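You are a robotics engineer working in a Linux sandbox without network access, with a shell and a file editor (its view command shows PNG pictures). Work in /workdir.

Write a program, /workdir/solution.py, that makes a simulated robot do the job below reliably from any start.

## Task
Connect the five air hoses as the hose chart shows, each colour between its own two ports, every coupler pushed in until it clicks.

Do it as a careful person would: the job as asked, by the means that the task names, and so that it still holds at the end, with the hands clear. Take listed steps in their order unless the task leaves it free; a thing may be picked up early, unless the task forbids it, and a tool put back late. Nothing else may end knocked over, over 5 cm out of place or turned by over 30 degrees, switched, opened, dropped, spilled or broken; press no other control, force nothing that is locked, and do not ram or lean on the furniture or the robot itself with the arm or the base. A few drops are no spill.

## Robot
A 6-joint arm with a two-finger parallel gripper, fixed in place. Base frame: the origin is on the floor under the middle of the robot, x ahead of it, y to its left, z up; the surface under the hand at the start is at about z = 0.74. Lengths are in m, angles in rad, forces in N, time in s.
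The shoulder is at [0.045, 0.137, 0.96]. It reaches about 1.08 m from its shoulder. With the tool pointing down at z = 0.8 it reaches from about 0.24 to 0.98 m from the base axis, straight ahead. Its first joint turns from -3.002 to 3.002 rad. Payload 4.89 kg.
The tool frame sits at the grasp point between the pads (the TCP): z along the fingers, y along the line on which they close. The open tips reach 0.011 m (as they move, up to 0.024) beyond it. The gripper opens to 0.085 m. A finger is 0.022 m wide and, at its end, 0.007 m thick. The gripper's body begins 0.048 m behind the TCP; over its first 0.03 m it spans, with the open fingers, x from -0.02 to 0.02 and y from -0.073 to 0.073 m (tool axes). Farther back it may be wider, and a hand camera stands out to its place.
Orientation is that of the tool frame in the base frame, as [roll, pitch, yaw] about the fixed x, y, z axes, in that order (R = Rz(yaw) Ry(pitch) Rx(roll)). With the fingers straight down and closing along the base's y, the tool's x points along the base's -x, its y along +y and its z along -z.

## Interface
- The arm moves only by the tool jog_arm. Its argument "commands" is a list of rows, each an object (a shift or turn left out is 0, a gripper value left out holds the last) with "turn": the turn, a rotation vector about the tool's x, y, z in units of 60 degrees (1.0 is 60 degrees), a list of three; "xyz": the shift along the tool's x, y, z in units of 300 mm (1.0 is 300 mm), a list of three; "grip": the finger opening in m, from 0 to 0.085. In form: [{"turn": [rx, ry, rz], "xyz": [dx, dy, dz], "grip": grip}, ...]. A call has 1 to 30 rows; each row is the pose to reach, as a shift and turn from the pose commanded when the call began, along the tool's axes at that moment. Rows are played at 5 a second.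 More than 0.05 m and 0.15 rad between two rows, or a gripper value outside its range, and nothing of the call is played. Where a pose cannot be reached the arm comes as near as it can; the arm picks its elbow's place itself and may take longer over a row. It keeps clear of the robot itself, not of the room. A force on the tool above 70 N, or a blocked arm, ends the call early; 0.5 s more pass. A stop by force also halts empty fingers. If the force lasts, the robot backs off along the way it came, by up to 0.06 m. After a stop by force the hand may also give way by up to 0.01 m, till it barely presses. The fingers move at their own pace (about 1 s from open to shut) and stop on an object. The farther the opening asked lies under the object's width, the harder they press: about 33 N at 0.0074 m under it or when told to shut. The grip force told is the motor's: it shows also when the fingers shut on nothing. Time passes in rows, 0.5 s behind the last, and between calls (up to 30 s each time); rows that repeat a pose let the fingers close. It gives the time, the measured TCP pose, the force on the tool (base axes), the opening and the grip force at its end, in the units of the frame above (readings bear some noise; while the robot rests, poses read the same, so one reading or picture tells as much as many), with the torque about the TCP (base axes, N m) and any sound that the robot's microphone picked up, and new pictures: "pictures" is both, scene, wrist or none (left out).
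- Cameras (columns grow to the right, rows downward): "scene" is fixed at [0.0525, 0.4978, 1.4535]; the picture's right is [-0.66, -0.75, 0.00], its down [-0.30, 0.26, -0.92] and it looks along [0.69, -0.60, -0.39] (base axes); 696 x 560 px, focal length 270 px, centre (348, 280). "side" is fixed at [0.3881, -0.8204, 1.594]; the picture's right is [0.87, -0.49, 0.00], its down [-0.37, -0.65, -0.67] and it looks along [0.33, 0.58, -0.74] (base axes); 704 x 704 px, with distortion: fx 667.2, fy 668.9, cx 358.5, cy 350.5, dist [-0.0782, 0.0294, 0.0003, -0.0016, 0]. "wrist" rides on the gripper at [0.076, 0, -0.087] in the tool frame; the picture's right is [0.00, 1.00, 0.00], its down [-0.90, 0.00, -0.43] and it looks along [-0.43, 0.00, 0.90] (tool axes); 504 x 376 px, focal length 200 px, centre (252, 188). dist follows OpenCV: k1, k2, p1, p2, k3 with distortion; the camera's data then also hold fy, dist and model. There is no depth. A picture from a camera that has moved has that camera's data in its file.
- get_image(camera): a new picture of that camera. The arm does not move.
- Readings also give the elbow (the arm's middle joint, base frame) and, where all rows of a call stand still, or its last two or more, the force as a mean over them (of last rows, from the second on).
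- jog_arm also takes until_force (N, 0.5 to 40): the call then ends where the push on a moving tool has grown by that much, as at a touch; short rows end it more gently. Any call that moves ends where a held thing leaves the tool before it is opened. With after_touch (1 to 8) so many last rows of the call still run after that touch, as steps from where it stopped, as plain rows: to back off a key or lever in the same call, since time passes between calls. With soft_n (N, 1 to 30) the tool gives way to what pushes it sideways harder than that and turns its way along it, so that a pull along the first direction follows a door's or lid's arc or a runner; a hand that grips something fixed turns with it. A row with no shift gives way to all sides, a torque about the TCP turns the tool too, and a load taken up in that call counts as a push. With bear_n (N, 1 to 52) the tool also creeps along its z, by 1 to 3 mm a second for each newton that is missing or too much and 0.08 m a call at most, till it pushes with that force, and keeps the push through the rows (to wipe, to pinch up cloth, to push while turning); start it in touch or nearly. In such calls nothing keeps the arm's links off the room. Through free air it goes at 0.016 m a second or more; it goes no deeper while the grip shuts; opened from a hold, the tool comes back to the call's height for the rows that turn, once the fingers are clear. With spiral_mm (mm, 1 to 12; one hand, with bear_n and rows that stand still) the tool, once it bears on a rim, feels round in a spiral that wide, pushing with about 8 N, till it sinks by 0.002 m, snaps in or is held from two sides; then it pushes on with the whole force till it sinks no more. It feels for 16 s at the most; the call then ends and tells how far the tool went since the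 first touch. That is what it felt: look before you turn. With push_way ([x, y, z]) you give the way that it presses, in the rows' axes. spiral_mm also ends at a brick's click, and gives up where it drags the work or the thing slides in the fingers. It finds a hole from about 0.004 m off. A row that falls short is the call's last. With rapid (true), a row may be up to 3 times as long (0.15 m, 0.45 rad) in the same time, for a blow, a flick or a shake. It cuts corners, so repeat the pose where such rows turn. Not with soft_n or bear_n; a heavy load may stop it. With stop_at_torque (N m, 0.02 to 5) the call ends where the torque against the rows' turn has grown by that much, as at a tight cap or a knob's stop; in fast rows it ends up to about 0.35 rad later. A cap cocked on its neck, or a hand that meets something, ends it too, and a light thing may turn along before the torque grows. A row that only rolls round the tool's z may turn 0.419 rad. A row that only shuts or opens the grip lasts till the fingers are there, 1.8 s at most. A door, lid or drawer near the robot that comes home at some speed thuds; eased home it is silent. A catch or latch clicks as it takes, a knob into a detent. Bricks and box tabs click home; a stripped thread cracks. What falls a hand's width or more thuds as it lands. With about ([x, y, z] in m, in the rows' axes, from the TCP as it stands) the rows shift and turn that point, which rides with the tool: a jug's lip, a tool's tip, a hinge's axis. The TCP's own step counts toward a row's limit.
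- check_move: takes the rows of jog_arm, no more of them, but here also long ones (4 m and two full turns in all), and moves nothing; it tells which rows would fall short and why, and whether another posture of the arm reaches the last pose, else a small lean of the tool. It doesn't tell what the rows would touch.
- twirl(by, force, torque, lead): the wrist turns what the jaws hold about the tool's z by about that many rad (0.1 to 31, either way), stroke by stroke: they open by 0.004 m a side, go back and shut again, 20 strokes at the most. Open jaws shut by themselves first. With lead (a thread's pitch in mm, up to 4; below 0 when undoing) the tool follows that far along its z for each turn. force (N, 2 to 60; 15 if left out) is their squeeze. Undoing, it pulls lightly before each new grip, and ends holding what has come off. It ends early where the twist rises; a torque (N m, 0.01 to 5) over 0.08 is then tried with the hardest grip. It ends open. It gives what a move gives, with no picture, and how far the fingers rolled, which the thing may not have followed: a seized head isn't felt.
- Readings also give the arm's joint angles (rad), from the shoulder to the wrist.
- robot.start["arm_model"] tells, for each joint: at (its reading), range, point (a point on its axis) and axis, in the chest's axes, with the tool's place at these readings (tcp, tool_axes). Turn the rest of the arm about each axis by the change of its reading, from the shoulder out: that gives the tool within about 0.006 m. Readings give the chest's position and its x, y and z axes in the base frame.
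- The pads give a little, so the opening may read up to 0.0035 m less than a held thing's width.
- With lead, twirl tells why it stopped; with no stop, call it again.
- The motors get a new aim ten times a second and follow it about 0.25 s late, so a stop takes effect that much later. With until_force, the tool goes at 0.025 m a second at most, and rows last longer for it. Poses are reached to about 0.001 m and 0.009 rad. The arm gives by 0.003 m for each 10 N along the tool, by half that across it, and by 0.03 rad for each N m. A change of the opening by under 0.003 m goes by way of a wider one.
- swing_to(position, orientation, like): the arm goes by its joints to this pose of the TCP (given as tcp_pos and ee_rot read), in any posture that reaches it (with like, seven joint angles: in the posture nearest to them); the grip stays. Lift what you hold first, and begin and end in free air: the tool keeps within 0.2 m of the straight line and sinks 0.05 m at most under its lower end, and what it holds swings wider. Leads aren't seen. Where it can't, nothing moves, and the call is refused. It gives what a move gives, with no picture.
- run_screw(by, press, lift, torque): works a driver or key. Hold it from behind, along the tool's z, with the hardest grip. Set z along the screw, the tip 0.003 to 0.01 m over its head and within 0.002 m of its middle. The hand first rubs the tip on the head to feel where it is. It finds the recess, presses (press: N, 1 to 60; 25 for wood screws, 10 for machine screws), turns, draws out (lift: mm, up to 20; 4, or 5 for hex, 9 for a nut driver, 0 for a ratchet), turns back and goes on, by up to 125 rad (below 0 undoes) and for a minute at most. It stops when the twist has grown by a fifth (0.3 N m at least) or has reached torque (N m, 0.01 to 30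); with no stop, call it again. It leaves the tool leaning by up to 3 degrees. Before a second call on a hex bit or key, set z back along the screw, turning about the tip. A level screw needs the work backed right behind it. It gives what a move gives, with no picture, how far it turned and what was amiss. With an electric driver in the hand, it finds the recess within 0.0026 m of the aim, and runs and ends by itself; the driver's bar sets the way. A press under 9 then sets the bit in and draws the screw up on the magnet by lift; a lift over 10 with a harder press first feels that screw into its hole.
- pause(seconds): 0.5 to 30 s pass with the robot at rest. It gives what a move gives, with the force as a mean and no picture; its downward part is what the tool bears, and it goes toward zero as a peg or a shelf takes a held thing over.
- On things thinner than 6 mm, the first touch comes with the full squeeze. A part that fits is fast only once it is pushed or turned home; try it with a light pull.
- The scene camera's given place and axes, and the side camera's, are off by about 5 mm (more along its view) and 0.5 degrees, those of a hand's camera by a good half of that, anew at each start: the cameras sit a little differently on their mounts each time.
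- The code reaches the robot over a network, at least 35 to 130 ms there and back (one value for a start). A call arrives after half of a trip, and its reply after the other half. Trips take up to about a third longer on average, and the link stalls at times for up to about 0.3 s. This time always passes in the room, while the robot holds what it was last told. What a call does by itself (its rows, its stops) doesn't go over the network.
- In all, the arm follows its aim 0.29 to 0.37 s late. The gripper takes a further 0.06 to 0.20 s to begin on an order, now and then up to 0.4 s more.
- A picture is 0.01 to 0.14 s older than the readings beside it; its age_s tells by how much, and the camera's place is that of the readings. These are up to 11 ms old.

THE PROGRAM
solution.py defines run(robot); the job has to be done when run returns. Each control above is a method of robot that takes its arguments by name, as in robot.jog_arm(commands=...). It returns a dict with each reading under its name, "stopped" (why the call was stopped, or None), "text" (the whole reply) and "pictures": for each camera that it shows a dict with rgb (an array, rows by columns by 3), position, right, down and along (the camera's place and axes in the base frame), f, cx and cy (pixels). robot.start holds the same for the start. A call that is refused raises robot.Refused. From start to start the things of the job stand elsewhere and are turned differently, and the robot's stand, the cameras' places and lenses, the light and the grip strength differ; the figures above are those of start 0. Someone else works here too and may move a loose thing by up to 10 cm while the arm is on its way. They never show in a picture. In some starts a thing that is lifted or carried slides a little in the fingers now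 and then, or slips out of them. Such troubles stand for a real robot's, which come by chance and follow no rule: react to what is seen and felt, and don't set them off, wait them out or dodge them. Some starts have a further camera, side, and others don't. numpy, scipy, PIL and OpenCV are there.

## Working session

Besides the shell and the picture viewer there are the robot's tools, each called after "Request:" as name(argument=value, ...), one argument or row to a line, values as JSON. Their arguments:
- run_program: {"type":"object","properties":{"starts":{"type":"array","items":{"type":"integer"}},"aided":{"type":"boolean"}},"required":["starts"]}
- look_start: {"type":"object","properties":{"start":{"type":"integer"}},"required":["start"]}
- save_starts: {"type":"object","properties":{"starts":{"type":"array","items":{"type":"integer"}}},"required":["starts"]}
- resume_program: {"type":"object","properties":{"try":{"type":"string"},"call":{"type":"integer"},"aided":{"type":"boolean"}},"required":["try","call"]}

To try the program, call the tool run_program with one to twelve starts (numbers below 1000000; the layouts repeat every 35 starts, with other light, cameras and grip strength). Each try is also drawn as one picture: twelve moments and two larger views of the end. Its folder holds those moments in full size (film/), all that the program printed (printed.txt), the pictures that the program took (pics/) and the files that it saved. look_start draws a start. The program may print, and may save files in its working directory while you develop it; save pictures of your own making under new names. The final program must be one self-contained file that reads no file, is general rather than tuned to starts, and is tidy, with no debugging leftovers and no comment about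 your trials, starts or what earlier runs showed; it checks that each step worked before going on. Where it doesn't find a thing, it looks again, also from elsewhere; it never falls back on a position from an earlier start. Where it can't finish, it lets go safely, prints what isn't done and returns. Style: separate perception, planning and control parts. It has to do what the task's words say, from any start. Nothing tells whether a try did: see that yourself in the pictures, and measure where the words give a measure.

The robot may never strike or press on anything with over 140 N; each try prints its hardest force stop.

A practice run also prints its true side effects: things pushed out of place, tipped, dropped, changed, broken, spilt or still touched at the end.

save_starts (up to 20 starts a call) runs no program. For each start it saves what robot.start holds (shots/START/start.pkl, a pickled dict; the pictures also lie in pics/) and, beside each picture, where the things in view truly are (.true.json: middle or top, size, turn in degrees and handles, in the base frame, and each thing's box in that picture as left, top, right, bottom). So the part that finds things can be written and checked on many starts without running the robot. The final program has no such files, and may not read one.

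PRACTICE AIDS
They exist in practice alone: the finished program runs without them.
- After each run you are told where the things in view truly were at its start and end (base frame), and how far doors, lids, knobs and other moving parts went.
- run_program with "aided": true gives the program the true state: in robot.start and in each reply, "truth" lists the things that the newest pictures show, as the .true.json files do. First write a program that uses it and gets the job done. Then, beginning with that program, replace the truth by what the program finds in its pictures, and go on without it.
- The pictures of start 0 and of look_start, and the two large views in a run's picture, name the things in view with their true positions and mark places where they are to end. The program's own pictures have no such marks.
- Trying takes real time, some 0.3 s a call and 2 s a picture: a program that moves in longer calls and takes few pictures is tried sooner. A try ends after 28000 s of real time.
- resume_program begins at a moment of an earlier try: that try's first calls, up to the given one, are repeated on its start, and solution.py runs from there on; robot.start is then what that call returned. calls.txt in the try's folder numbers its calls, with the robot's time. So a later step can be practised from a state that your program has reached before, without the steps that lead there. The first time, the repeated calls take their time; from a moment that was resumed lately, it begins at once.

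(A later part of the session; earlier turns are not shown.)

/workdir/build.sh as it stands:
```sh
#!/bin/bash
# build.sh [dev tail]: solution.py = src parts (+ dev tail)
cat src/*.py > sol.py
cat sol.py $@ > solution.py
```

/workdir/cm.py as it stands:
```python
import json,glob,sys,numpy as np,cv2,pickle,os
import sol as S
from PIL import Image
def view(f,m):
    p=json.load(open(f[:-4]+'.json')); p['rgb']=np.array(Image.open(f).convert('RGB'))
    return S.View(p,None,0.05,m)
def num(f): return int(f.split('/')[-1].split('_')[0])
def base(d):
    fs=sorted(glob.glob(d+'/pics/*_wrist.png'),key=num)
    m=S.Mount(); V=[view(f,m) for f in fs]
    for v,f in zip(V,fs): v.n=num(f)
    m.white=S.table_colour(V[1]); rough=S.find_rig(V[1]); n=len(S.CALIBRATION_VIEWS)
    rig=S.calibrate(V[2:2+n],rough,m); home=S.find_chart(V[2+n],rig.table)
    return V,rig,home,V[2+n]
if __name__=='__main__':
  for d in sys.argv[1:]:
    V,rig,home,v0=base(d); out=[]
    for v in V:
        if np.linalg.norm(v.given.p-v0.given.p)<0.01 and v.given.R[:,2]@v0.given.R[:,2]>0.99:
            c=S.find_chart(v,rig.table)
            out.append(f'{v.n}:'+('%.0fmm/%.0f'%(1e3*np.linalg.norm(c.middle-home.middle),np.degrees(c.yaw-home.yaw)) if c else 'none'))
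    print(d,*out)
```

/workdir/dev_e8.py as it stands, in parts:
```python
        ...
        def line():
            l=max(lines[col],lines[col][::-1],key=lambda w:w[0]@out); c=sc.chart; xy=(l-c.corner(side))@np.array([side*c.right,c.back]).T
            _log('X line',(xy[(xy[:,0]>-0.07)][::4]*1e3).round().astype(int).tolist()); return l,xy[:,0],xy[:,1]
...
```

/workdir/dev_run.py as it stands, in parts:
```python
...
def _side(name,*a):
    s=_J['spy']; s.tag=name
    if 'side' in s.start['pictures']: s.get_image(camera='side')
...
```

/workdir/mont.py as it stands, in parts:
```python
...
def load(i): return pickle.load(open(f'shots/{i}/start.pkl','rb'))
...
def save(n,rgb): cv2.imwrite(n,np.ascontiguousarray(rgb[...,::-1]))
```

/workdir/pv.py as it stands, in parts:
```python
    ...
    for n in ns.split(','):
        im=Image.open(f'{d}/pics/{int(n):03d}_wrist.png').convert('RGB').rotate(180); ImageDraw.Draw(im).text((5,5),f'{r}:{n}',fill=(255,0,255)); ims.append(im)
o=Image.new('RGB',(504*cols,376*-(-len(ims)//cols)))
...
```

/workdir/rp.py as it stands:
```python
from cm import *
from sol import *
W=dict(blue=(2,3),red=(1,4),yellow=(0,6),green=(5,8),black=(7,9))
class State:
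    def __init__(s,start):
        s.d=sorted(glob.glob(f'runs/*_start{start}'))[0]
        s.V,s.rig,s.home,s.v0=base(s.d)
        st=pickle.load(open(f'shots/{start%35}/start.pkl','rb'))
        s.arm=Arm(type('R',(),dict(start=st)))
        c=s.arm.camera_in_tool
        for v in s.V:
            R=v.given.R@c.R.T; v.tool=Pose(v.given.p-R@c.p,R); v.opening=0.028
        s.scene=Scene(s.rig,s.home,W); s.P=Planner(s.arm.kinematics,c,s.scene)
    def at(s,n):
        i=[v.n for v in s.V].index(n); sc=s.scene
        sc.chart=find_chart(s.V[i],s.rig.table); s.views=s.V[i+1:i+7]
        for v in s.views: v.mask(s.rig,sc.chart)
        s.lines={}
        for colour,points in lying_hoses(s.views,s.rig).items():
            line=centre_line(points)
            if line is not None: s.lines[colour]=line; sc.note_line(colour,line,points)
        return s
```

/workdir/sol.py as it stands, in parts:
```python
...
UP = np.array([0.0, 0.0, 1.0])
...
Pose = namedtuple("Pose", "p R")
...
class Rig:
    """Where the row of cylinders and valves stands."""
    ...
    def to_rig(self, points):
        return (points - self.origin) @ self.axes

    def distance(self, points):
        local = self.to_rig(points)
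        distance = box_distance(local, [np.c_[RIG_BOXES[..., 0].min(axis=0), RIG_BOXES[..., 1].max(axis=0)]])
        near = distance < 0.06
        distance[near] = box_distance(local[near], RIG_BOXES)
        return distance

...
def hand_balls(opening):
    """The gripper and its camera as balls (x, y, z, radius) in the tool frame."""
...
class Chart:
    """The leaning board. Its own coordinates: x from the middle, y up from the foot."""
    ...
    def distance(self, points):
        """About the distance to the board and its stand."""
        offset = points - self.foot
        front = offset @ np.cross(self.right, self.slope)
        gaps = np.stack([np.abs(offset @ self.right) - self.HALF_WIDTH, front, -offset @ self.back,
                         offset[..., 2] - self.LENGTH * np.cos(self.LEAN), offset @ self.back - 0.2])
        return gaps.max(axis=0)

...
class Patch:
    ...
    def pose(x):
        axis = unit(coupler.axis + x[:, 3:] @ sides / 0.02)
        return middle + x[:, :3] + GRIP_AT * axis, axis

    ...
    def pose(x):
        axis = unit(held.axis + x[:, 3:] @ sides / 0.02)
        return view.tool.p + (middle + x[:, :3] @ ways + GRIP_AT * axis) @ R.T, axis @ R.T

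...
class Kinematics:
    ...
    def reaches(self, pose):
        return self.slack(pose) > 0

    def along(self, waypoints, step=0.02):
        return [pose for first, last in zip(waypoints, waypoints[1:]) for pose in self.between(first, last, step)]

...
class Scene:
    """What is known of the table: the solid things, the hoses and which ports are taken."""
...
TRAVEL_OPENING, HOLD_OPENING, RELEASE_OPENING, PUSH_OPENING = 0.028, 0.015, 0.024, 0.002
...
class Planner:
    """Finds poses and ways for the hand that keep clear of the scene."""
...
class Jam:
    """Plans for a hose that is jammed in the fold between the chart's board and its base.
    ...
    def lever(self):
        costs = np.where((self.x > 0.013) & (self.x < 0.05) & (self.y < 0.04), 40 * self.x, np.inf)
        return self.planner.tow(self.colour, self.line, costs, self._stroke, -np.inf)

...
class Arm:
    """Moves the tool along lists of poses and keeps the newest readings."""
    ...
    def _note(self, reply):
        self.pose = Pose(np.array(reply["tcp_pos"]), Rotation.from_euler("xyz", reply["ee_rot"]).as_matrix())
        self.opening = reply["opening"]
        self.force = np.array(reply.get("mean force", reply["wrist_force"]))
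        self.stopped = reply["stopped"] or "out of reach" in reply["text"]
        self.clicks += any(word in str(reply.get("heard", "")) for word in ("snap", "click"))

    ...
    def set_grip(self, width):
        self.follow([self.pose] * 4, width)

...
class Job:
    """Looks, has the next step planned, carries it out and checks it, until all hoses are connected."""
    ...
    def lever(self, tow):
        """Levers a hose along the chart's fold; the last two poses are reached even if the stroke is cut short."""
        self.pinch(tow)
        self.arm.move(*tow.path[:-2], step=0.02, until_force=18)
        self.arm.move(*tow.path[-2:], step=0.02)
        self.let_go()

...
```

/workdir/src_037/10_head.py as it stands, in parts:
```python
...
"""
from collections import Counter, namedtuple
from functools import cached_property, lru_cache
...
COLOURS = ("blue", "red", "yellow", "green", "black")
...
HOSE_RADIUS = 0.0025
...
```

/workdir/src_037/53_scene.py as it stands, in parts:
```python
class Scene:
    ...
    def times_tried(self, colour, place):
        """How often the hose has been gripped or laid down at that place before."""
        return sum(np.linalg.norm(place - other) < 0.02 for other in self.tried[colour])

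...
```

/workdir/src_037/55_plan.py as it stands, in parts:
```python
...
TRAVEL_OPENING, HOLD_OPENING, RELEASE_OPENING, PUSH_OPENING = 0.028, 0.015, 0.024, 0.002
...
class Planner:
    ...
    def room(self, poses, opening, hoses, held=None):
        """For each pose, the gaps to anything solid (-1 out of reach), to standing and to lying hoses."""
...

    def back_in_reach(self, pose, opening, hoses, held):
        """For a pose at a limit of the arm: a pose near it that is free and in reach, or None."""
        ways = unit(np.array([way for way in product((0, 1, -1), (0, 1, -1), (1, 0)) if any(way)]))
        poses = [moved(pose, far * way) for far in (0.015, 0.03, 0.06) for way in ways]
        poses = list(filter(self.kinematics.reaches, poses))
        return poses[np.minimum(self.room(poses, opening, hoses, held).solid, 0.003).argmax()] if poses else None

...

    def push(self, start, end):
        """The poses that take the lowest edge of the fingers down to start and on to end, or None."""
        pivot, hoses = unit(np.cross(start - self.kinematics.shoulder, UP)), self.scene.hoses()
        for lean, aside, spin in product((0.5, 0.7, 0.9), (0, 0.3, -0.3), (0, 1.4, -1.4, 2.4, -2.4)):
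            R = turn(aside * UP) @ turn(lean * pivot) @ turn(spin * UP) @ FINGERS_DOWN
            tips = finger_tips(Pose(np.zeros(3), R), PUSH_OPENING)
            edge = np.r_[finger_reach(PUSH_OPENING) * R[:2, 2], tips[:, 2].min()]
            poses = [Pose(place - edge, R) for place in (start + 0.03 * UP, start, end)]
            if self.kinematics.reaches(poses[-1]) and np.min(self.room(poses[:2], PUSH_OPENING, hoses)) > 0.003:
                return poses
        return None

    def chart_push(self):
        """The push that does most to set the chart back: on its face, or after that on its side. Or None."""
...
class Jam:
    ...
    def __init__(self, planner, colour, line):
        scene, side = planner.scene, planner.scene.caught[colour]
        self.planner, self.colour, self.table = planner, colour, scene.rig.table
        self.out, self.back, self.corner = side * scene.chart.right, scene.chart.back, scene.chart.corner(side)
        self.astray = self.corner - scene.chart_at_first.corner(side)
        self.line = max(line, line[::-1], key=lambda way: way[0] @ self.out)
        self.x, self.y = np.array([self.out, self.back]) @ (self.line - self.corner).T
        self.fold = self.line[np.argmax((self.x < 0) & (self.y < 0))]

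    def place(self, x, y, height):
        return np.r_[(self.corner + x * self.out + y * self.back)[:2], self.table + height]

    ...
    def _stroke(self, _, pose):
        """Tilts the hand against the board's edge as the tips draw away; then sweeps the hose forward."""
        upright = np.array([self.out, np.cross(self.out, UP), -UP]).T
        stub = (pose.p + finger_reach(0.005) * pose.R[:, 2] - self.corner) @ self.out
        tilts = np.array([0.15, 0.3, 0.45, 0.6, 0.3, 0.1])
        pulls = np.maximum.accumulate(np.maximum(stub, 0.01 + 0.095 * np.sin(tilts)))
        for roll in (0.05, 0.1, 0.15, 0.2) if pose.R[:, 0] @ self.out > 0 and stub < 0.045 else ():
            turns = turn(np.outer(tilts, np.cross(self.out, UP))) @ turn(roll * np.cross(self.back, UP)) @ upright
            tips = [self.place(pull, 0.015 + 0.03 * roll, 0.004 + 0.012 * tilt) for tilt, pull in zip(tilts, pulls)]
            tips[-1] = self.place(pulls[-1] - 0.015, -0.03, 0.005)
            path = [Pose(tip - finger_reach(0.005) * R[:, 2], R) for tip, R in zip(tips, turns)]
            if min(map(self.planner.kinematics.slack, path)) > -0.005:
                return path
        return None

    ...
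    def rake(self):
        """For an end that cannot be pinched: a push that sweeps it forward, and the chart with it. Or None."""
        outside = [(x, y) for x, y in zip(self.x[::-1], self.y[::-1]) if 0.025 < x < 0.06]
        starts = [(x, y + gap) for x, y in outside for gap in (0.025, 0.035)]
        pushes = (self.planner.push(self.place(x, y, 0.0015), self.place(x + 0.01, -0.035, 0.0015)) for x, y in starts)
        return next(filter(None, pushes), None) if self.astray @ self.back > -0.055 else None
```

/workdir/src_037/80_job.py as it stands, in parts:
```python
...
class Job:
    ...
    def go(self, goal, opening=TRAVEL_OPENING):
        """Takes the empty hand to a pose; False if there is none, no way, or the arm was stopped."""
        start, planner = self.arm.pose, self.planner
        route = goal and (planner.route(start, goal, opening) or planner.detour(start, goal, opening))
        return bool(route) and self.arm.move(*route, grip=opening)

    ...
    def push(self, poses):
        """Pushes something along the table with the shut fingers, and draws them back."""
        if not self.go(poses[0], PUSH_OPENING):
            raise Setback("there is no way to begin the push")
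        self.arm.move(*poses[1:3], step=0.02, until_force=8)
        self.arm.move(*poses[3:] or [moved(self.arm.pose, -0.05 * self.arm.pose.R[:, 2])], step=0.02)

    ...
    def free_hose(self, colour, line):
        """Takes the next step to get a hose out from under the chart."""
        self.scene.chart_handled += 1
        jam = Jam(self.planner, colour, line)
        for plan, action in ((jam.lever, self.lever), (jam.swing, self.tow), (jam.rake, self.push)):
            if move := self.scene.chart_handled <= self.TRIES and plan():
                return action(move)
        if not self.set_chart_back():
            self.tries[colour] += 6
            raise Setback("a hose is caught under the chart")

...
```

```bash
cd /workdir && grep -n "tried" src/*.py && sed -n 828,846p sol.py && sed -n 1574,1590p sol.py && cat dev_e11.py && python3 - <<'EOF'
import sys; sys.path.insert(0,'.')
from rp import *
for st,ns in ((1055,(104,141,178)),(1060,(67,96)),(1065,(112,147)),(1100,(112,149))):
    s=State(st); s.at(25); s.scene.chart_handled=1
    for n in ns:
        s.at(n)
        for col in s.scene.caught:
            j=Jam(s.P,col,s.lines[col]); t=j.lever(); g=None
            if t:
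                b=hand_balls(0.005); pts=np.array([q.p+b[:,:3]@q.R.T for q in s.P.kinematics.along([t.pose]+t.path)]); g=(s.rig.distance(pts)-b[:,3]).min().round(3)
            print(st,n,col,'fold',(np.array([j.out,j.back])@(j.fold-j.corner)).round(3),'v',s.rig.to_rig(j.corner)[1].round(3),'end',round(j.x[4],3),round(j.y[4],3),[f() is not None for f in (j.lever,j.swing,j.rake)],g)
EOF
```

```text
src/53_scene.py:7:        self.tried, self.lying_ends, self.caught = {colour: [] for colour in COLOURS}, {}, {}
src/53_scene.py:10:    def times_tried(self, colour, place):
src/53_scene.py:12:        return sum(np.linalg.norm(place - other) < 0.02 for other in self.tried[colour])
src/55_plan.py:265:                        + scene.times_tried(colour, point) + (index == 10))
src/55_plan.py:389:                + 0.3 * under_arch + 0.45 * swings + 0.25 * self.scene.times_tried(colour, spot))
src/80_job.py:157:        self.scene.tried[colour].append(tow.point)
src/80_job.py:304:        scene.tried[colour].append(lay.spot)
src/80_job.py:336:                     + 0.45 * scene.times_tried(colour, coupler.tip))
src/80_job.py:347:        scene.tried[colour].append(coupler.tip)
    def along(self, waypoints, step=0.02):
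        return [pose for first, last in zip(waypoints, waypoints[1:]) for pose in self.between(first, last, step)]

    def between(self, start, goal, step=0.04, turn_step=0.13):
        """Poses from start (left out) to goal that turn the wrist within its limits."""
        first, last = self.angles(start), self.angles(goal)
        count = max(1, int(np.ceil(np.linalg.norm(goal.p - start.p) / step)))
        while True:
            shares = np.linspace(0, 1, count + 1)[:, None]
            angles = first + (last - first) * shares
            turns = Rotation.from_euler("Z", angles[:, :1]) * Rotation.from_euler("YXZ", angles[:, 1:])
            largest = (turns[:-1].inv() * turns[1:]).magnitude().max()
            if largest <= turn_step:
                break
            count = max(count + 1, int(count * largest / turn_step))
        places = start.p + (goal.p - start.p) * shares
        return [Pose(p, R @ FINGERS_DOWN) for p, R in zip(places[1:], turns.as_matrix()[1:])]


class Job:
    """Looks, has the next step planned, carries it out and checks it, until all hoses are connected."""

    TRIES, TOWS, STEPS = 12, 6, 80

    def __init__(self, robot):
        self.arm, self.refused = Arm(robot), robot.Refused
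        self.scene = self.planner = self.held = None
        self.hints, self.pressed, self.surveys = {}, set(), 0
        self.tries, self.tows, self.misses = Counter(), Counter(), Counter()

    # ---- Looking ---------------------------------------------------------------------

    def look_from(self, eye, target, heading=0.0):
        """A view from high up, taken before the scene is known."""
        arm = self.arm
        inward = unit((arm.kinematics.shoulder - eye) * [1, 1, 0])
def patch():
    def stop(self,*a): _log('X free, done'); raise KeyboardInterrupt
    Job.begin_hose=stop
    Planner.fetch=stop
    _trace(Job,'push',False,False,before=lambda n,*a:(_tag(n),_log('PUSH',_f(a[0]))),after=_side)
    fh=Job.free_hose
    def free_hose(self,colour,line):
        J=Jam(self.planner,colour,line); n=np.argmax(J.x<-0.06)
        _log('X line',colour,(np.c_[J.x,J.y][:n:4]*1e3).round().astype(int).tolist(),'corner',((J.corner-self.scene.chart_at_first.corner(self.scene.caught[colour]))@np.array([J.out,J.back]).T*1e3).round())
        return fh(self,colour,line)
    Job.free_hose=free_hose
1055 104 black fold [-0.052 -0.004] v 0.195 end 0.088 0.1 [False, True, True] None
1055 141 black fold [-0.024 -0.   ] v 0.178 end 0.101 0.048 [True, True, True] 0.049
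1055 178 black fold [-0.033 -0.   ] v 0.148 end 0.109 0.029 [True, True, True] 0.024
1060 67 red fold [-0.015 -0.003] v 0.205 end 0.05 0.057 [False, False, True] None
1060 96 red fold [-0.006 -0.001] v 0.171 end 0.058 -0.006 [True, False, True] 0.044
1065 112 black fold [-0.027 -0.   ] v 0.18 end 0.09 0.068 [True, True, True] 0.05
1065 147 black fold [-0.011 -0.   ] v 0.144 end 0.12 -0.012 [True, False, True] 0.042
1100 112 black fold [-0.03  -0.002] v 0.18 end 0.091 0.06 [True, True, True] 0.05
1100 149 black fold [-0.013 -0.001] v 0.136 end 0.104 -0.028 [True, False, True] 0.033
```

```bash
cd /workdir && python3 - <<'EOF'
def sub(f,a,b):
    s=open(f).read(); assert s.count(a)==1,(f,a,s.count(a)); open(f,'w').write(s.replace(a,b))
P='src/55_plan.py'
sub('src/10_head.py','from collections import Counter, namedtuple','from collections import Counter, defaultdict, namedtuple')
sub('src/53_scene.py','{colour: [] for colour in COLOURS}, {}, {}','defaultdict(list), {}, {}')
sub('src/53_scene.py','''    def times_tried(self, colour, place):
        """How often the hose has been gripped or laid down at that place before."""
        return sum(np.linalg.norm(place - other) < 0.02 for other in self.tried[colour])''',
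'''    def times_tried(self, what, place):
        """How often a hose has been gripped or laid down, or a push begun, at that place before."""
        return sum(np.linalg.norm(place - other) < 0.02 for other in self.tried[what])''')
sub(P,'''    def back_in_reach(self''','''    def passes_row(self, waypoints, opening):
        """Whether the hand keeps off the row all the way, on a stroke that is meant to touch other things."""
        balls = hand_balls(opening)
        points = np.array([pose.p + balls[:, :3] @ pose.R.T for pose in self.kinematics.along(waypoints, 0.01)])
        return (self.scene.rig.distance(points) - balls[:, 3]).min() > 0.006

    def back_in_reach(self''')
sub(P,'''    def push(self, start, end):''','''    def push(self, start, end, asides=(0, 0.3, -0.3)):''')
sub(P,'product((0.5, 0.7, 0.9), (0, 0.3, -0.3), (0, 1.4','product((0.5, 0.7, 0.9), asides, (0, 1.4')
sub(P,'''            if self.kinematics.reaches(poses[-1]) and np.min(self.room(poses[:2], PUSH_OPENING, hoses)) > 0.003:
                return poses''','''            if (self.kinematics.reaches(poses[-1]) and self.scene.times_tried("push", poses[0].p) < 2
                    and np.min(self.room(poses[:2], PUSH_OPENING, hoses)) > 0.003
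                    and self.passes_row(poses, PUSH_OPENING)):
                return poses''')
sub(P,'''        scene, side = planner.scene, planner.scene.caught[colour]
        self.planner, self.colour, self.table = planner, colour, scene.rig.table
''','''        scene, side = planner.scene, planner.scene.caught[colour]
        self.planner, self.colour, self.side, self.table = planner, colour, side, scene.rig.table
''')
sub(P,'''        self.fold = self.line[np.argmax((self.x < 0) & (self.y < 0))]
''','''        self.fold = self.place(self.x[(self.x < 0) & (self.y < 0)].max(initial=-0.06), 0, HOSE_RADIUS)
''')
sub(P,'''            if min(map(self.planner.kinematics.slack, path)) > -0.005:''','''            if min(map(self.planner.kinematics.slack, path)) > -0.005 and self.planner.passes_row(path, 0.005):''')
sub(P,'''        return next(filter(None, pushes), None) if self.astray @ self.back > -0.055 else None
''','''        return next(filter(None, pushes), None) if self.astray @ self.back > -0.055 else None

    def nudge(self):
        """For an end that lies back along the chart's side: a push on its coupler that turns it outward. Or None."""
        span, bearing = np.hypot(self.x[4], self.y[4]), np.arctan2(self.y[4], self.x[4])

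        def at(angle):
            return self.place(span * np.cos(angle), span * np.sin(angle), 0.006)

        pushes = (self.planner.push(at(bearing + gap / span), at(bearing - 0.9), self.side * np.array([0.4, 0.8, 1.2]))
                  for gap in (0.028, 0.022))
        return next(filter(None, pushes), None) if bearing > 0.7 else None
''')
J='src/80_job.py'
sub(J,'''        if not self.go(poses[0], PUSH_OPENING):''','''        self.scene.tried["push"].append(poses[0].p)
        if not self.go(poses[0], PUSH_OPENING):''')
sub(J,'''        for plan, action in ((jam.lever, self.lever), (jam.swing, self.tow), (jam.rake, self.push)):
''','''        means = (jam.lever, self.lever), (jam.swing, self.tow), (jam.rake, self.push), (jam.nudge, self.push)
        for plan, action in means:
''')
EOF
./build.sh; cat > t53.py <<'EOF'
from rp import *
def d(p,c): return p and ([(np.array([c.right,c.back])@(q.p-c.foot)).round(3).tolist() for q in p[1:3]],p[0].R[:,0].round(2).tolist(),p[0].R[:,2].round(2).tolist())
for st,ns in ((1090,(103,139,174,210,236,262)),(1135,(220,246)),(1055,(104,141,178,214,241,267)),(1060,(67,96,135)),(1065,(112,147,184,211)),(1100,(112,149,185,212,238))):
    s=State(st); s.at(25); s.scene.chart_handled=1
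    for n in ns:
        s.at(n); c=s.scene.chart
        for col in s.scene.caught:
            j=Jam(s.P,col,s.lines[col])
            print(st,n,col,[f() is not None for f in (j.lever,j.swing,j.rake)],d(j.nudge(),c))
        if not s.scene.caught: print(st,n,'push',d(s.P.chart_push(),c))
EOF
python3 t53.py
```

```text
1090 103 black [False, True, True] ([[0.276, 0.11], [0.35, -0.013]], [-0.81, -0.38, -0.45], [0.48, 0.02, -0.88])
1090 139 black [False, True, True] None
1090 174 black [True, True, True] None
1090 210 black [False, False, False] ([[0.235, 0.121], [0.344, 0.039]], [-0.91, 0.29, -0.31], [0.42, 0.49, -0.76])
1090 236 black [False, False, False] None
1090 262 black [False, False, False] None
1135 220 push ([[0.12, -0.034], [0.094, 0.1]], [-0.84, -0.11, -0.53], [0.53, -0.36, -0.76])
1135 246 push ([[0.12, -0.034], [0.097, 0.093]], [-0.84, -0.11, -0.53], [0.53, -0.36, -0.76])
1055 104 black [False, True, True] ([[0.278, 0.105], [0.346, -0.018]], [-0.81, -0.38, -0.45], [0.48, 0.02, -0.88])
1055 141 black [True, True, True] None
1055 178 black [True, True, True] None
1055 214 push ([[-0.178, -0.031], [-0.144, 0.159]], [-0.88, 0.02, -0.48], [0.48, 0.06, -0.88])
1055 241 push ([[0.179, -0.031], [0.178, 0.015]], [-0.89, -0.03, -0.46], [0.46, -0.13, -0.88])
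1055 267 push ([[0.244, 0.014], [0.195, 0.014]], [-0.89, -0.04, -0.45], [0.45, -0.17, -0.88])
1060 67 red [False, False, True] ([[0.239, 0.056], [0.288, -0.019]], [0.2, -0.98, 0.07], [0.64, 0.08, -0.76])
1060 96 red [True, False, True] None
1060 135 push ([[-0.18, -0.031], [-0.159, 0.123]], [-0.88, 0.02, -0.48], [0.48, 0.06, -0.88])
1065 112 black [True, True, True] None
1065 147 black [True, False, True] None
1065 184 push ([[0.171, -0.034], [0.138, 0.125]], [-0.85, -0.11, -0.51], [0.51, -0.4, -0.76])
1065 211 push ([[0.114, -0.034], [0.111, 0.031]], [-0.73, -0.17, -0.66], [0.66, -0.41, -0.62])
1100 112 black [True, True, True] None
1100 149 black [True, False, True] None
1100 185 push ([[0.07, -0.031], [0.048, 0.065]], [-0.91, -0.06, -0.41], [0.41, -0.26, -0.88])
1100 212 push ([[0.172, -0.034], [0.136, 0.128]], [-0.85, -0.11, -0.51], [0.51, -0.39, -0.76])
1100 238 push ([[0.117, -0.032], [0.113, 0.035]], [-0.83, -0.11, -0.55], [0.55, -0.34, -0.76])
```

```bash
cd /workdir && cat > dev_r2.py <<'EOF'


import pickle as _pk, base64 as _b64
class _Done(Exception): pass
def run(robot):
    job = Job(robot); out = []
    def wrap(name, after):
        f = getattr(Job, name)
        def g(self, *a, **k):
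            try: r = f(self, *a, **k)
            except Setback as e: out.append(f"!{name}:{e}"); raise
            after(self, r, *a); return r
        setattr(Job, name, g)
    def sv(self, r):
        sc = self.scene; t = "[%.0f/%.0f" % (1e3 * np.linalg.norm(sc.chart.middle - sc.chart_at_first.middle), np.degrees(sc.chart.yaw - sc.chart_at_first.yaw))
        for c in sc.caught:
            if c in r[1]:
                j = Jam(self.planner, c, r[1][c]); t += " %s f%.0f e%.0f,%.0f" % (c[:3], 1e3 * (j.fold - j.corner) @ j.out, 1e3 * j.x[4], 1e3 * j.y[4])
        out.append(t + "]")
    wrap("survey", sv)
    for n in ("tow", "push", "lever"): wrap(n, lambda self, r, a, n=n: out.append(n))
    wrap("free_hose", lambda *a: None)
    for n in ("rake", "nudge", "swing"):
        def h(self, f=getattr(Jam, n), n=n):
            r = f(self)
            if r: out.append(n + "=")
            return r
        setattr(Jam, n, h)
    mv = Arm.move
    def move(self, *g, **k):
        r = mv(self, *g, **k)
        if k.get("until_force") in (8, 18) and not r: out.append("(stop%d %.0fmm)" % (k["until_force"], 1e3 * np.linalg.norm(self.pose.p - g[-1].p)))
        if k.get("until_force") == 18: out.append("(o%.1f)" % (1e3 * self.opening))
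        return r
    Arm.move = move
    def stop(self, *a): raise _Done
    Job.begin_hose = stop
    if "_STATE" in globals():
        def set_up(self):
            o, y, shift, twist, white, foot, yaw, caught = _pk.loads(_b64.b64decode(_STATE))
            m = self.arm.mount; m.shift, m.twist, m.white = np.array(shift), np.array(twist), np.array(white)
            self.scene = Scene(Rig(np.array(o), y), Chart(np.array(foot), yaw), dict(blue=(2, 3), red=(1, 4), yellow=(0, 6), green=(5, 8), black=(7, 9)))
            self.scene.caught, self.scene.chart_handled, self.surveys = caught, 3, 5
            self.planner = Planner(self.arm.kinematics, self.arm.camera_in_tool, self.scene)
        Job.set_up = set_up
    try: job.run()
    except _Done: pass
    finally: print(" ".join(out))
EOF
cat > mkstate.py <<'EOF'
from rp import *
import base64
st=int(sys.argv[1]); s=State(st); s.at(25); m=s.V[0].mount
D=(s.rig.origin.tolist(),float(s.rig.yaw),m.shift.tolist(),m.twist.tolist(),np.array(m.white).tolist(),s.home.foot.tolist(),float(s.home.yaw),{k:float(v) for k,v in s.scene.caught.items()})
S0=pickle.load(open(f'shots/{st%35}/start.pkl','rb')); S0['pictures']={'wrist':dict(S0['pictures']['wrist'],rgb=None)}
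open('dev_state.py','w').write(f'''
_STATE={base64.b64encode(pickle.dumps(D))!r}
_S0={base64.b64encode(pickle.dumps(S0))!r}
_init=Arm.__init__
def _new(self,robot):
    _init(self,type("R",(),dict(start=_pk.loads(_b64.b64decode(_S0))))); self.robot=robot; self._note(robot.start)
Arm.__init__=_new
''')
EOF
python3 mkstate.py 1090 && ./build.sh dev_r2.py dev_state.py && python3 -c "import solution"
```

```text
(no output)
```

Request:
resume_program(
  try="037_start1090",
  call=203,
  aided=true,
)

```text
start 1090: the program ran to its end; ended at 498 s after 111 calls; force stops 0; side effects: none; picture: runs/039_start1090/film.png
truly, at the start (base frame, m): blue hose middle [0.626, -0.177, 0.744]; blue coupler middle [0.597, -0.026, 0.747], turned -169.0 degrees; blue coupler middle [0.654, -0.328, 0.747], turned -169.0 degrees; red hose middle [0.821, -0.088, 0.745]; red coupler middle [0.854, 0.117, 0.747], turned 165.0 degrees; red coupler middle [0.785, -0.294, 0.748], turned -101.0 degrees; yellow hose middle [0.803, -0.155, 0.743]; yellow coupler middle [0.809, 0.138, 0.747], turned 175.0 degrees; yellow coupler middle [0.795, -0.449, 0.747], turned 174.0 degrees; green hose middle [0.6, -0.357, 0.744]; green coupler middle [0.549, -0.181, 0.747], turned -164.0 degrees; green coupler middle [0.65, -0.534, 0.747], turned -164.0 degrees; black hose middle [0.932, -0.187, 0.746]; black coupler middle [0.885, 0.005, 0.747], turned 178.0 degrees; black coupler middle [0.992, -0.374, 0.748], turned -76.0 degrees
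truly, at the end (base frame, m): blue hose middle [0.626, -0.177, 0.744]; blue coupler middle [0.597, -0.026, 0.747], turned -169.0 degrees; blue coupler middle [0.654, -0.328, 0.747], turned -169.0 degrees; red hose middle [0.823, 0.065, 0.744]; red coupler middle [0.841, 0.272, 0.747], turned 171.0 degrees; red coupler middle [0.792, -0.142, 0.748], turned -101.0 degrees; yellow hose middle [0.78, 0.068, 0.743]; yellow coupler middle [0.657, 0.313, 0.747], turned -129.0 degrees; yellow coupler middle [0.81, -0.22, 0.747], turned -179.0 degrees; green hose middle [0.6, -0.357, 0.744]; green coupler middle [0.549, -0.181, 0.747], turned -164.0 degrees; green coupler middle [0.65, -0.534, 0.747], turned -164.0 degrees; black hose middle [0.917, -0.166, 0.747]; black coupler middle [0.862, 0.019, 0.747], turned 11.0 degrees; black coupler middle [1.029, -0.315, 0.748], turned -129.0 degrees
[56/-11 bla f-23 e10,128] push [39/-4 bla f-21 e-8,59] push [18/-4 bla f-13 e2,69] !free_hose:a hose is caught under the chart [18/-4 bla f-13 e-7,34] !free_hose:a hose is caught under the chart [12/-6 bla f-20 e-3,69]
```

```bash
cd /workdir && cat > pc.py <<'EOF'
import sys,glob
d=sorted(glob.glob(f'runs/*_start{sys.argv[1]}'))[0]
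C=[l.split() for l in open(d+'/calls.txt')]; G=[int(c[0]) for c in C if 'get_image' in c]
N=sorted(int(f.split('/')[-1].split('_')[0]) for f in glob.glob(d+'/pics/*_wrist.png'))[1:]
for n in map(int,sys.argv[2:]):
    k=G[N.index(n)]; print('pic',n,'call',k,[(c[0],round(float(c[1])-float(b[1]),1),c[3][:3]) for b,c in zip(C[k-1:k+11],C[k:k+12])])
EOF
python3 pc.py 1090 197; ls runs/037_start1055/pics | grep png | sed 's/_wrist.png//' | awk '$1>140 && $1<216' | tr '\n' ' '
```

```text
pic 197 call 169 [('170', 2.3, 'jog'), ('171', 0.8, 'jog'), ('172', 1.0, 'jog'), ('173', 2.5, 'jog'), ('174', 2.3, 'jog'), ('175', 2.7, 'jog'), ('176', 1.9, 'jog'), ('177', 1.9, 'jog'), ('178', 1.3, 'jog'), ('179', 3.7, 'jog'), ('180', 1.0, 'pau'), ('181', 0.1, 'get')]
141 144 148 151 154 158 161 164 178 181 185 188 191 194 198 201 214 
```

```bash
cd /workdir && python3 pc.py 1055 164 201; python3 pc.py 1090 126 163
```

```text
pic 164 call 138 [('139', 2.2, 'jog'), ('140', 0.9, 'jog'), ('141', 0.9, 'jog'), ('142', 2.4, 'jog'), ('143', 2.1, 'jog'), ('144', 2.5, 'jog'), ('145', 2.0, 'jog'), ('146', 1.9, 'jog'), ('147', 1.3, 'jog'), ('148', 3.6, 'jog'), ('149', 1.1, 'pau'), ('150', 0.0, 'get')]
pic 201 call 171 [('172', 2.2, 'jog'), ('173', 0.8, 'jog'), ('174', 0.9, 'jog'), ('175', 2.5, 'jog'), ('176', 2.1, 'jog'), ('177', 2.7, 'jog'), ('178', 1.9, 'jog'), ('179', 1.9, 'jog'), ('180', 1.3, 'jog'), ('181', 3.3, 'jog'), ('182', 1.1, 'pau'), ('183', 0.0, 'get')]
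pic 126 call 106 [('107', 2.1, 'jog'), ('108', 0.9, 'jog'), ('109', 1.0, 'jog'), ('110', 2.5, 'jog'), ('111', 1.9, 'jog'), ('112', 7.5, 'jog'), ('113', 1.9, 'jog'), ('114', 1.3, 'jog'), ('115', 3.5, 'jog'), ('116', 1.1, 'pau'), ('117', 0.0, 'get'), ('118', 4.0, 'jog')]
pic 163 call 138 [('139', 2.2, 'jog'), ('140', 0.9, 'jog'), ('141', 2.5, 'jog'), ('142', 1.9, 'jog'), ('143', 5.2, 'jog'), ('144', 1.7, 'jog'), ('145', 1.3, 'jog'), ('146', 3.1, 'jog'), ('147', 1.1, 'pau'), ('148', 0.0, 'get'), ('149', 3.4, 'jog'), ('150', 1.0, 'pau')]
```

Request:
resume_program(
  try="037_start1090",
  call=178,
  aided=true,
)

```text
start 1090: the program ran to its end; ended at 540 s after 159 calls; force stops 0; side effects: none; picture: runs/040_start1090/film.png
truly, at the start (base frame, m): blue hose middle [0.626, -0.177, 0.744]; blue coupler middle [0.597, -0.026, 0.747], turned -169.0 degrees; blue coupler middle [0.654, -0.328, 0.747], turned -169.0 degrees; red hose middle [0.821, -0.088, 0.745]; red coupler middle [0.854, 0.117, 0.747], turned 165.0 degrees; red coupler middle [0.785, -0.294, 0.748], turned -101.0 degrees; yellow hose middle [0.803, -0.155, 0.743]; yellow coupler middle [0.809, 0.138, 0.747], turned 175.0 degrees; yellow coupler middle [0.795, -0.449, 0.747], turned 174.0 degrees; green hose middle [0.6, -0.357, 0.744]; green coupler middle [0.549, -0.181, 0.747], turned -164.0 degrees; green coupler middle [0.65, -0.534, 0.747], turned -164.0 degrees; black hose middle [0.932, -0.187, 0.746]; black coupler middle [0.885, 0.005, 0.747], turned 178.0 degrees; black coupler middle [0.992, -0.374, 0.748], turned -76.0 degrees
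truly, at the end (base frame, m): blue hose middle [0.626, -0.177, 0.744]; blue coupler middle [0.597, -0.026, 0.747], turned -169.0 degrees; blue coupler middle [0.654, -0.328, 0.747], turned -169.0 degrees; red hose middle [0.823, 0.065, 0.744]; red coupler middle [0.841, 0.272, 0.747], turned 171.0 degrees; red coupler middle [0.792, -0.142, 0.748], turned -101.0 degrees; yellow hose middle [0.78, 0.068, 0.743]; yellow coupler middle [0.657, 0.313, 0.747], turned -129.0 degrees; yellow coupler middle [0.81, -0.22, 0.747], turned -179.0 degrees; green hose middle [0.6, -0.357, 0.744]; green coupler middle [0.549, -0.181, 0.747], turned -164.0 degrees; green coupler middle [0.65, -0.534, 0.747], turned -164.0 degrees; black hose middle [0.914, -0.165, 0.747]; black coupler middle [0.859, 0.02, 0.747], turned 9.0 degrees; black coupler middle [1.026, -0.315, 0.748], turned -130.0 degrees
[108/4 bla f-60 e39,122] nudge= push [108/4 bla f-60 e33,128] push [54/-10 bla f-18 e-86,137] push [40/-4 bla f-20 e-10,41] push [12/-6 bla f-19 e-3,64] !free_hose:a hose is caught under the chart [14/-5 bla f-15 e3,79] !free_hose:a hose is caught under the chart [16/-4 bla f-13 e12,84]
```

```bash
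cd /workdir && ls runs/040_start1090/film; sed -n 20,30p runs/040_start1090/calls.txt | tr '\n' ';'; grep -c . runs/040_start1090/calls.txt; awk '$1>=198 && $1<=206' runs/040_start1090/calls.txt | tr '\n' ';'; ls runs/040_start1090/pics | grep png | head -30 | tr '\n' ' '; ls runs/037_start1090/pics | head -6
```

```text
00_0s.png
01_24s.png
02_49s.png
03_91s.png
04_122s.png
05_160s.png
06_193s.png
07_243s.png
08_304s.png
09_378s.png
10_443s.png
11_540s.png
20 28.8 s pause;21 28.9 s get_image;22 32.7 s jog_arm;23 33.8 s pause;24 33.8 s get_image;25 36.6 s jog_arm;26 37.6 s pause;27 37.7 s get_image;28 41.2 s jog_arm;29 42.3 s pause;30 42.3 s get_image;337
198 320.6 s pause;199 320.7 s get_image;200 325.4 s jog_arm;201 332.8 s jog_arm;202 334.1 s jog_arm;203 337.3 s jog_arm;204 338.4 s pause;205 338.4 s get_image;206 341.7 s jog_arm;211_wrist.png 214_wrist.png 218_wrist.png 221_wrist.png 224_wrist.png 227_wrist.png 231_wrist.png 238_wrist.png 241_wrist.png 244_wrist.png 247_wrist.png 250_wrist.png 254_wrist.png 257_wrist.png 264_wrist.png 267_wrist.png 270_wrist.png 273_wrist.png 277_wrist.png 280_wrist.png 283_wrist.png 290_wrist.png 293_wrist.png 296_wrist.png 299_wrist.png 302_wrist.png 305_wrist.png 309_wrist.png 315_wrist.png 318_wrist.png 000_scene.json
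000_scene.png
000_side.json
000_side.png
000_wrist.json
000_wrist.png
```

```bash
cd /workdir && python3 - <<'EOF'
from PIL import Image, ImageDraw
import glob
o=Image.new('RGB',(1500,1000))
for i,k in enumerate((231,257,283)):
    im=Image.open(f'runs/040_start1090/pics/{k}_wrist.png').convert('RGB').rotate(180).crop((90,100,230,240)).resize((500,500),Image.BICUBIC); ImageDraw.Draw(im).text((5,5),str(k),fill=(255,0,255)); o.paste(im,(500*i,0))
o.paste(Image.open('runs/037_start1090/pics/000_side.png').convert('RGB').resize((500,500)),(0,500))
for i,f in enumerate(('shots/5/pics/000_side.png','runs/037_start1055/pics/000_side.png')):
    try: o.paste(Image.open(f).convert('RGB').resize((500,500)),(500+500*i,500))
    except Exception as e: print(e)
o.save('v/a.png')
EOF
```

```text
(no output)
```

View /workdir/v/a.png

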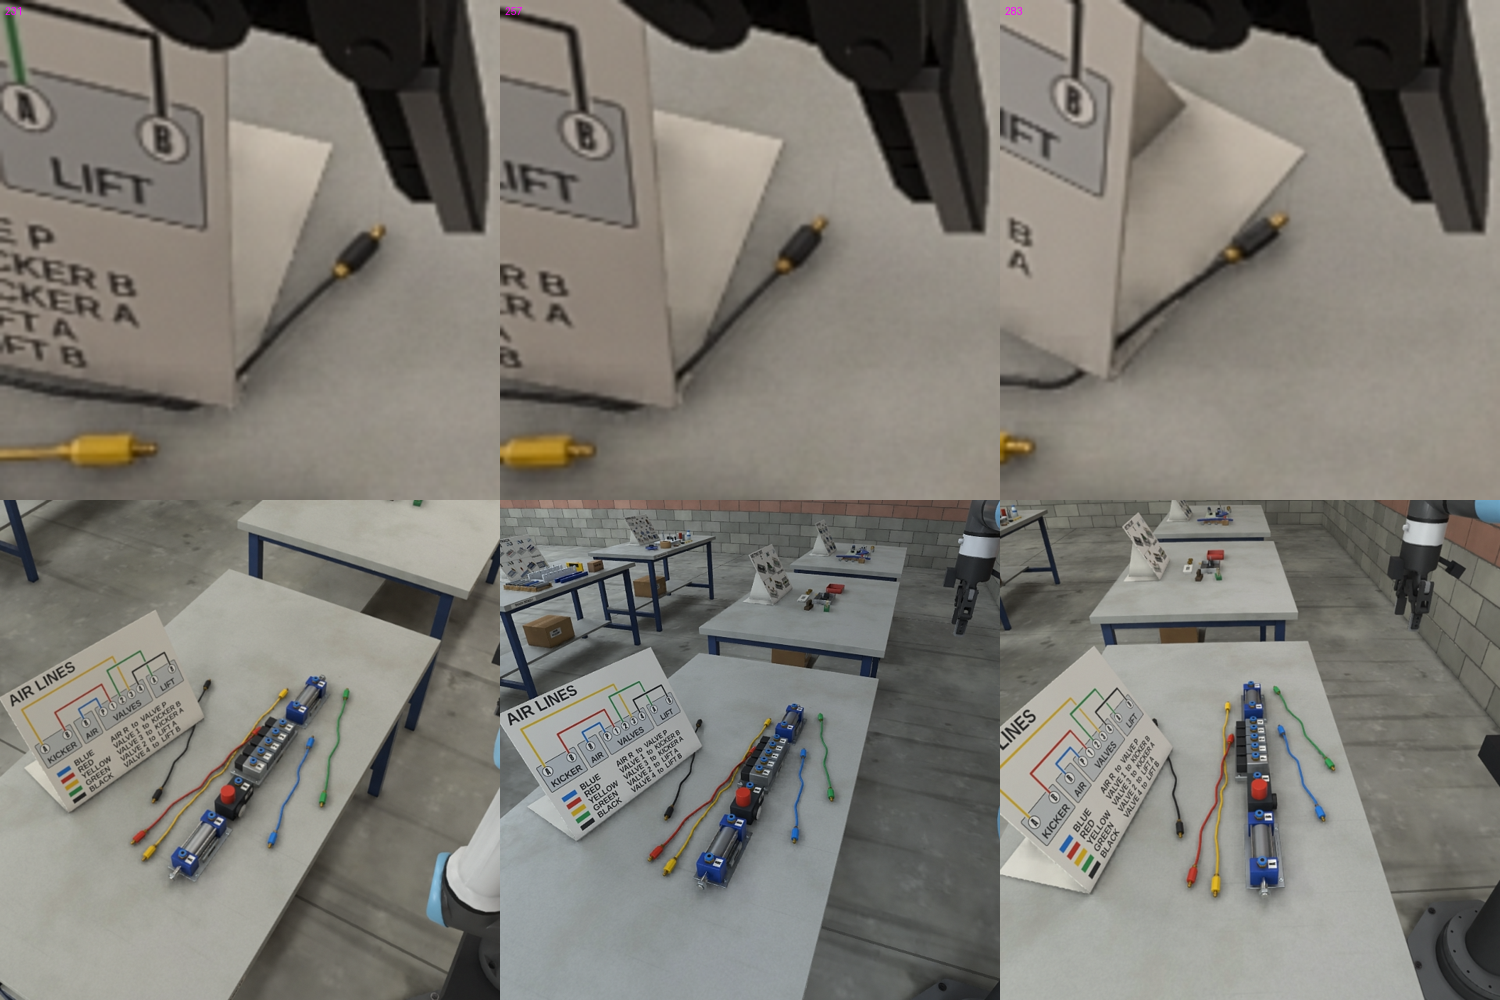

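```bash
cd /workdir && python3 - <<'EOF'
import sys; sys.path.insert(0,'.')
from rp import *
s=State(1090); s.at(25); s.scene.chart_handled=1; s.at(174)
j=Jam(s.P,'black',s.lines['black']); t=j.lever()
print((np.array([j.out,j.back])@(t.point-j.corner)).round(3),(np.array([j.out,j.back,UP])@t.pose.R).round(2))
open('dev_r3.py','w').write(f'''

import pickle as _pk, base64 as _b64
def run(robot):
    path=[Pose(np.array(p),np.array(R)) for p,R in {[(q.p.tolist(),q.R.tolist()) for q in t.path]!r}]
    arm=Arm(robot)
    def snap(tag):
        r=robot.get_image(camera="wrist"); r2=robot.get_image(camera="side")
        print(tag,bool(arm.stopped),arm.opening,arm.force,[(t["name"],t["centre"],t.get("turn")) for t in r2["truth"] if "chart" in t["name"] or "black coupler" in t["name"]])
    snap("pinched")
    arm.move(*path[:-2],step=0.02,until_force=18); snap("stroke")
    arm.move(*path[-2:],step=0.02); snap("sweep")
    arm.set_grip(TRAVEL_OPENING); snap("open")
    arm.shift(0.05*UP,step=0.02); snap("up")
''')
EOF
./build.sh dev_r3.py dev_state.py
```

```text
[0.032 0.019] [[ 0.93 -0.37  0.  ]
 [-0.37 -0.93  0.  ]
 [ 0.    0.   -1.  ]]
```

Request:
resume_program(
  try="037_start1090",
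  call=174,
  aided=true,
)

```text
start 1090: the program ran to its end; ended at 294 s after 14 calls; force stops 0; side effects: none; picture: runs/041_start1090/film.png
truly, at the start (base frame, m): blue hose middle [0.626, -0.177, 0.744]; blue coupler middle [0.597, -0.026, 0.747], turned -169.0 degrees; blue coupler middle [0.654, -0.328, 0.747], turned -169.0 degrees; red hose middle [0.821, -0.088, 0.745]; red coupler middle [0.854, 0.117, 0.747], turned 165.0 degrees; red coupler middle [0.785, -0.294, 0.748], turned -101.0 degrees; yellow hose middle [0.803, -0.155, 0.743]; yellow coupler middle [0.809, 0.138, 0.747], turned 175.0 degrees; yellow coupler middle [0.795, -0.449, 0.747], turned 174.0 degrees; green hose middle [0.6, -0.357, 0.744]; green coupler middle [0.549, -0.181, 0.747], turned -164.0 degrees; green coupler middle [0.65, -0.534, 0.747], turned -164.0 degrees; black hose middle [0.932, -0.187, 0.746]; black coupler middle [0.885, 0.005, 0.747], turned 178.0 degrees; black coupler middle [0.992, -0.374, 0.748], turned -76.0 degrees
truly, at the end (base frame, m): blue hose middle [0.626, -0.177, 0.744]; blue coupler middle [0.597, -0.026, 0.747], turned -169.0 degrees; blue coupler middle [0.654, -0.328, 0.747], turned -169.0 degrees; red hose middle [0.823, 0.065, 0.744]; red coupler middle [0.841, 0.272, 0.747], turned 171.0 degrees; red coupler middle [0.792, -0.142, 0.748], turned -101.0 degrees; yellow hose middle [0.78, 0.068, 0.743]; yellow coupler middle [0.657, 0.313, 0.747], turned -136.0 degrees; yellow coupler middle [0.804, -0.22, 0.747], turned 174.0 degrees; green hose middle [0.6, -0.357, 0.744]; green coupler middle [0.549, -0.181, 0.747], turned -164.0 degrees; green coupler middle [0.65, -0.534, 0.747], turned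 -164.0 degrees; black hose middle [0.832, -0.199, 0.749]; black coupler middle [0.858, -0.013, 0.748], turned 157.0 degrees; black coupler middle [0.854, -0.389, 0.749], turned -2.0 degrees; hose chart middle [0.97, -0.081, 0.873], turned -100.0 degrees
pinched False 0.0041 [ 0.19 -0.15  2.07] [('black coupler', [0.889, -0.002, 0.748], None), ('black coupler', [0.831, -0.368, 0.748], None), ('hose chart', [1.038, -0.115, 0.873], None)]
stroke False 0.0041 [-0.8  0.1  4.5] [('black coupler', [0.867, -0.032, 0.747], None), ('black coupler', [0.843, -0.401, 0.783], None), ('hose chart', [0.986, -0.095, 0.873], None)]
sweep False 0.0041 [0.9 0.1 1.1] [('black coupler', [0.859, -0.014, 0.748], None), ('black coupler', [0.8, -0.379, 0.749], None), ('hose chart', [0.97, -0.081, 0.873], None)]
open False 0.0283 [ 0.24 -0.31 -0.15] [('black coupler', [0.858, -0.013, 0.748], None), ('black coupler', [0.812, -0.383, 0.749], None), ('hose chart', [0.97, -0.081, 0.873], None)]
up False 0.0283 [0.  0.1 0. ] [('black coupler', [0.858, -0.013, 0.748], None), ('black coupler', [0.854, -0.389, 0.749], None), ('hose chart', [0.97, -0.081, 0.873], None)]
```

```bash
cd /workdir && python3 - <<'EOF'
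from PIL import Image, ImageDraw
import glob
o=Image.new('RGB',(1750,700))
for i,f in enumerate(sorted(glob.glob('runs/041_start1090/pics/*_wrist.png'))[-5:]):
    im=Image.open(f).convert('RGB').rotate(180).crop((152,60,352,260)).resize((350,350),Image.BICUBIC); ImageDraw.Draw(im).text((5,5),f[-13:],fill=(255,0,255)); o.paste(im,(350*i,0))
for i,f in enumerate(sorted(glob.glob('runs/041_start1090/pics/*_side.png'))[-5:]):
    o.paste(Image.open(f).convert('RGB').crop((240,170,430,360)).resize((350,350),Image.BICUBIC),(350*i,350))
o.save('v/a.png')
EOF
```

```text
(no output)
```

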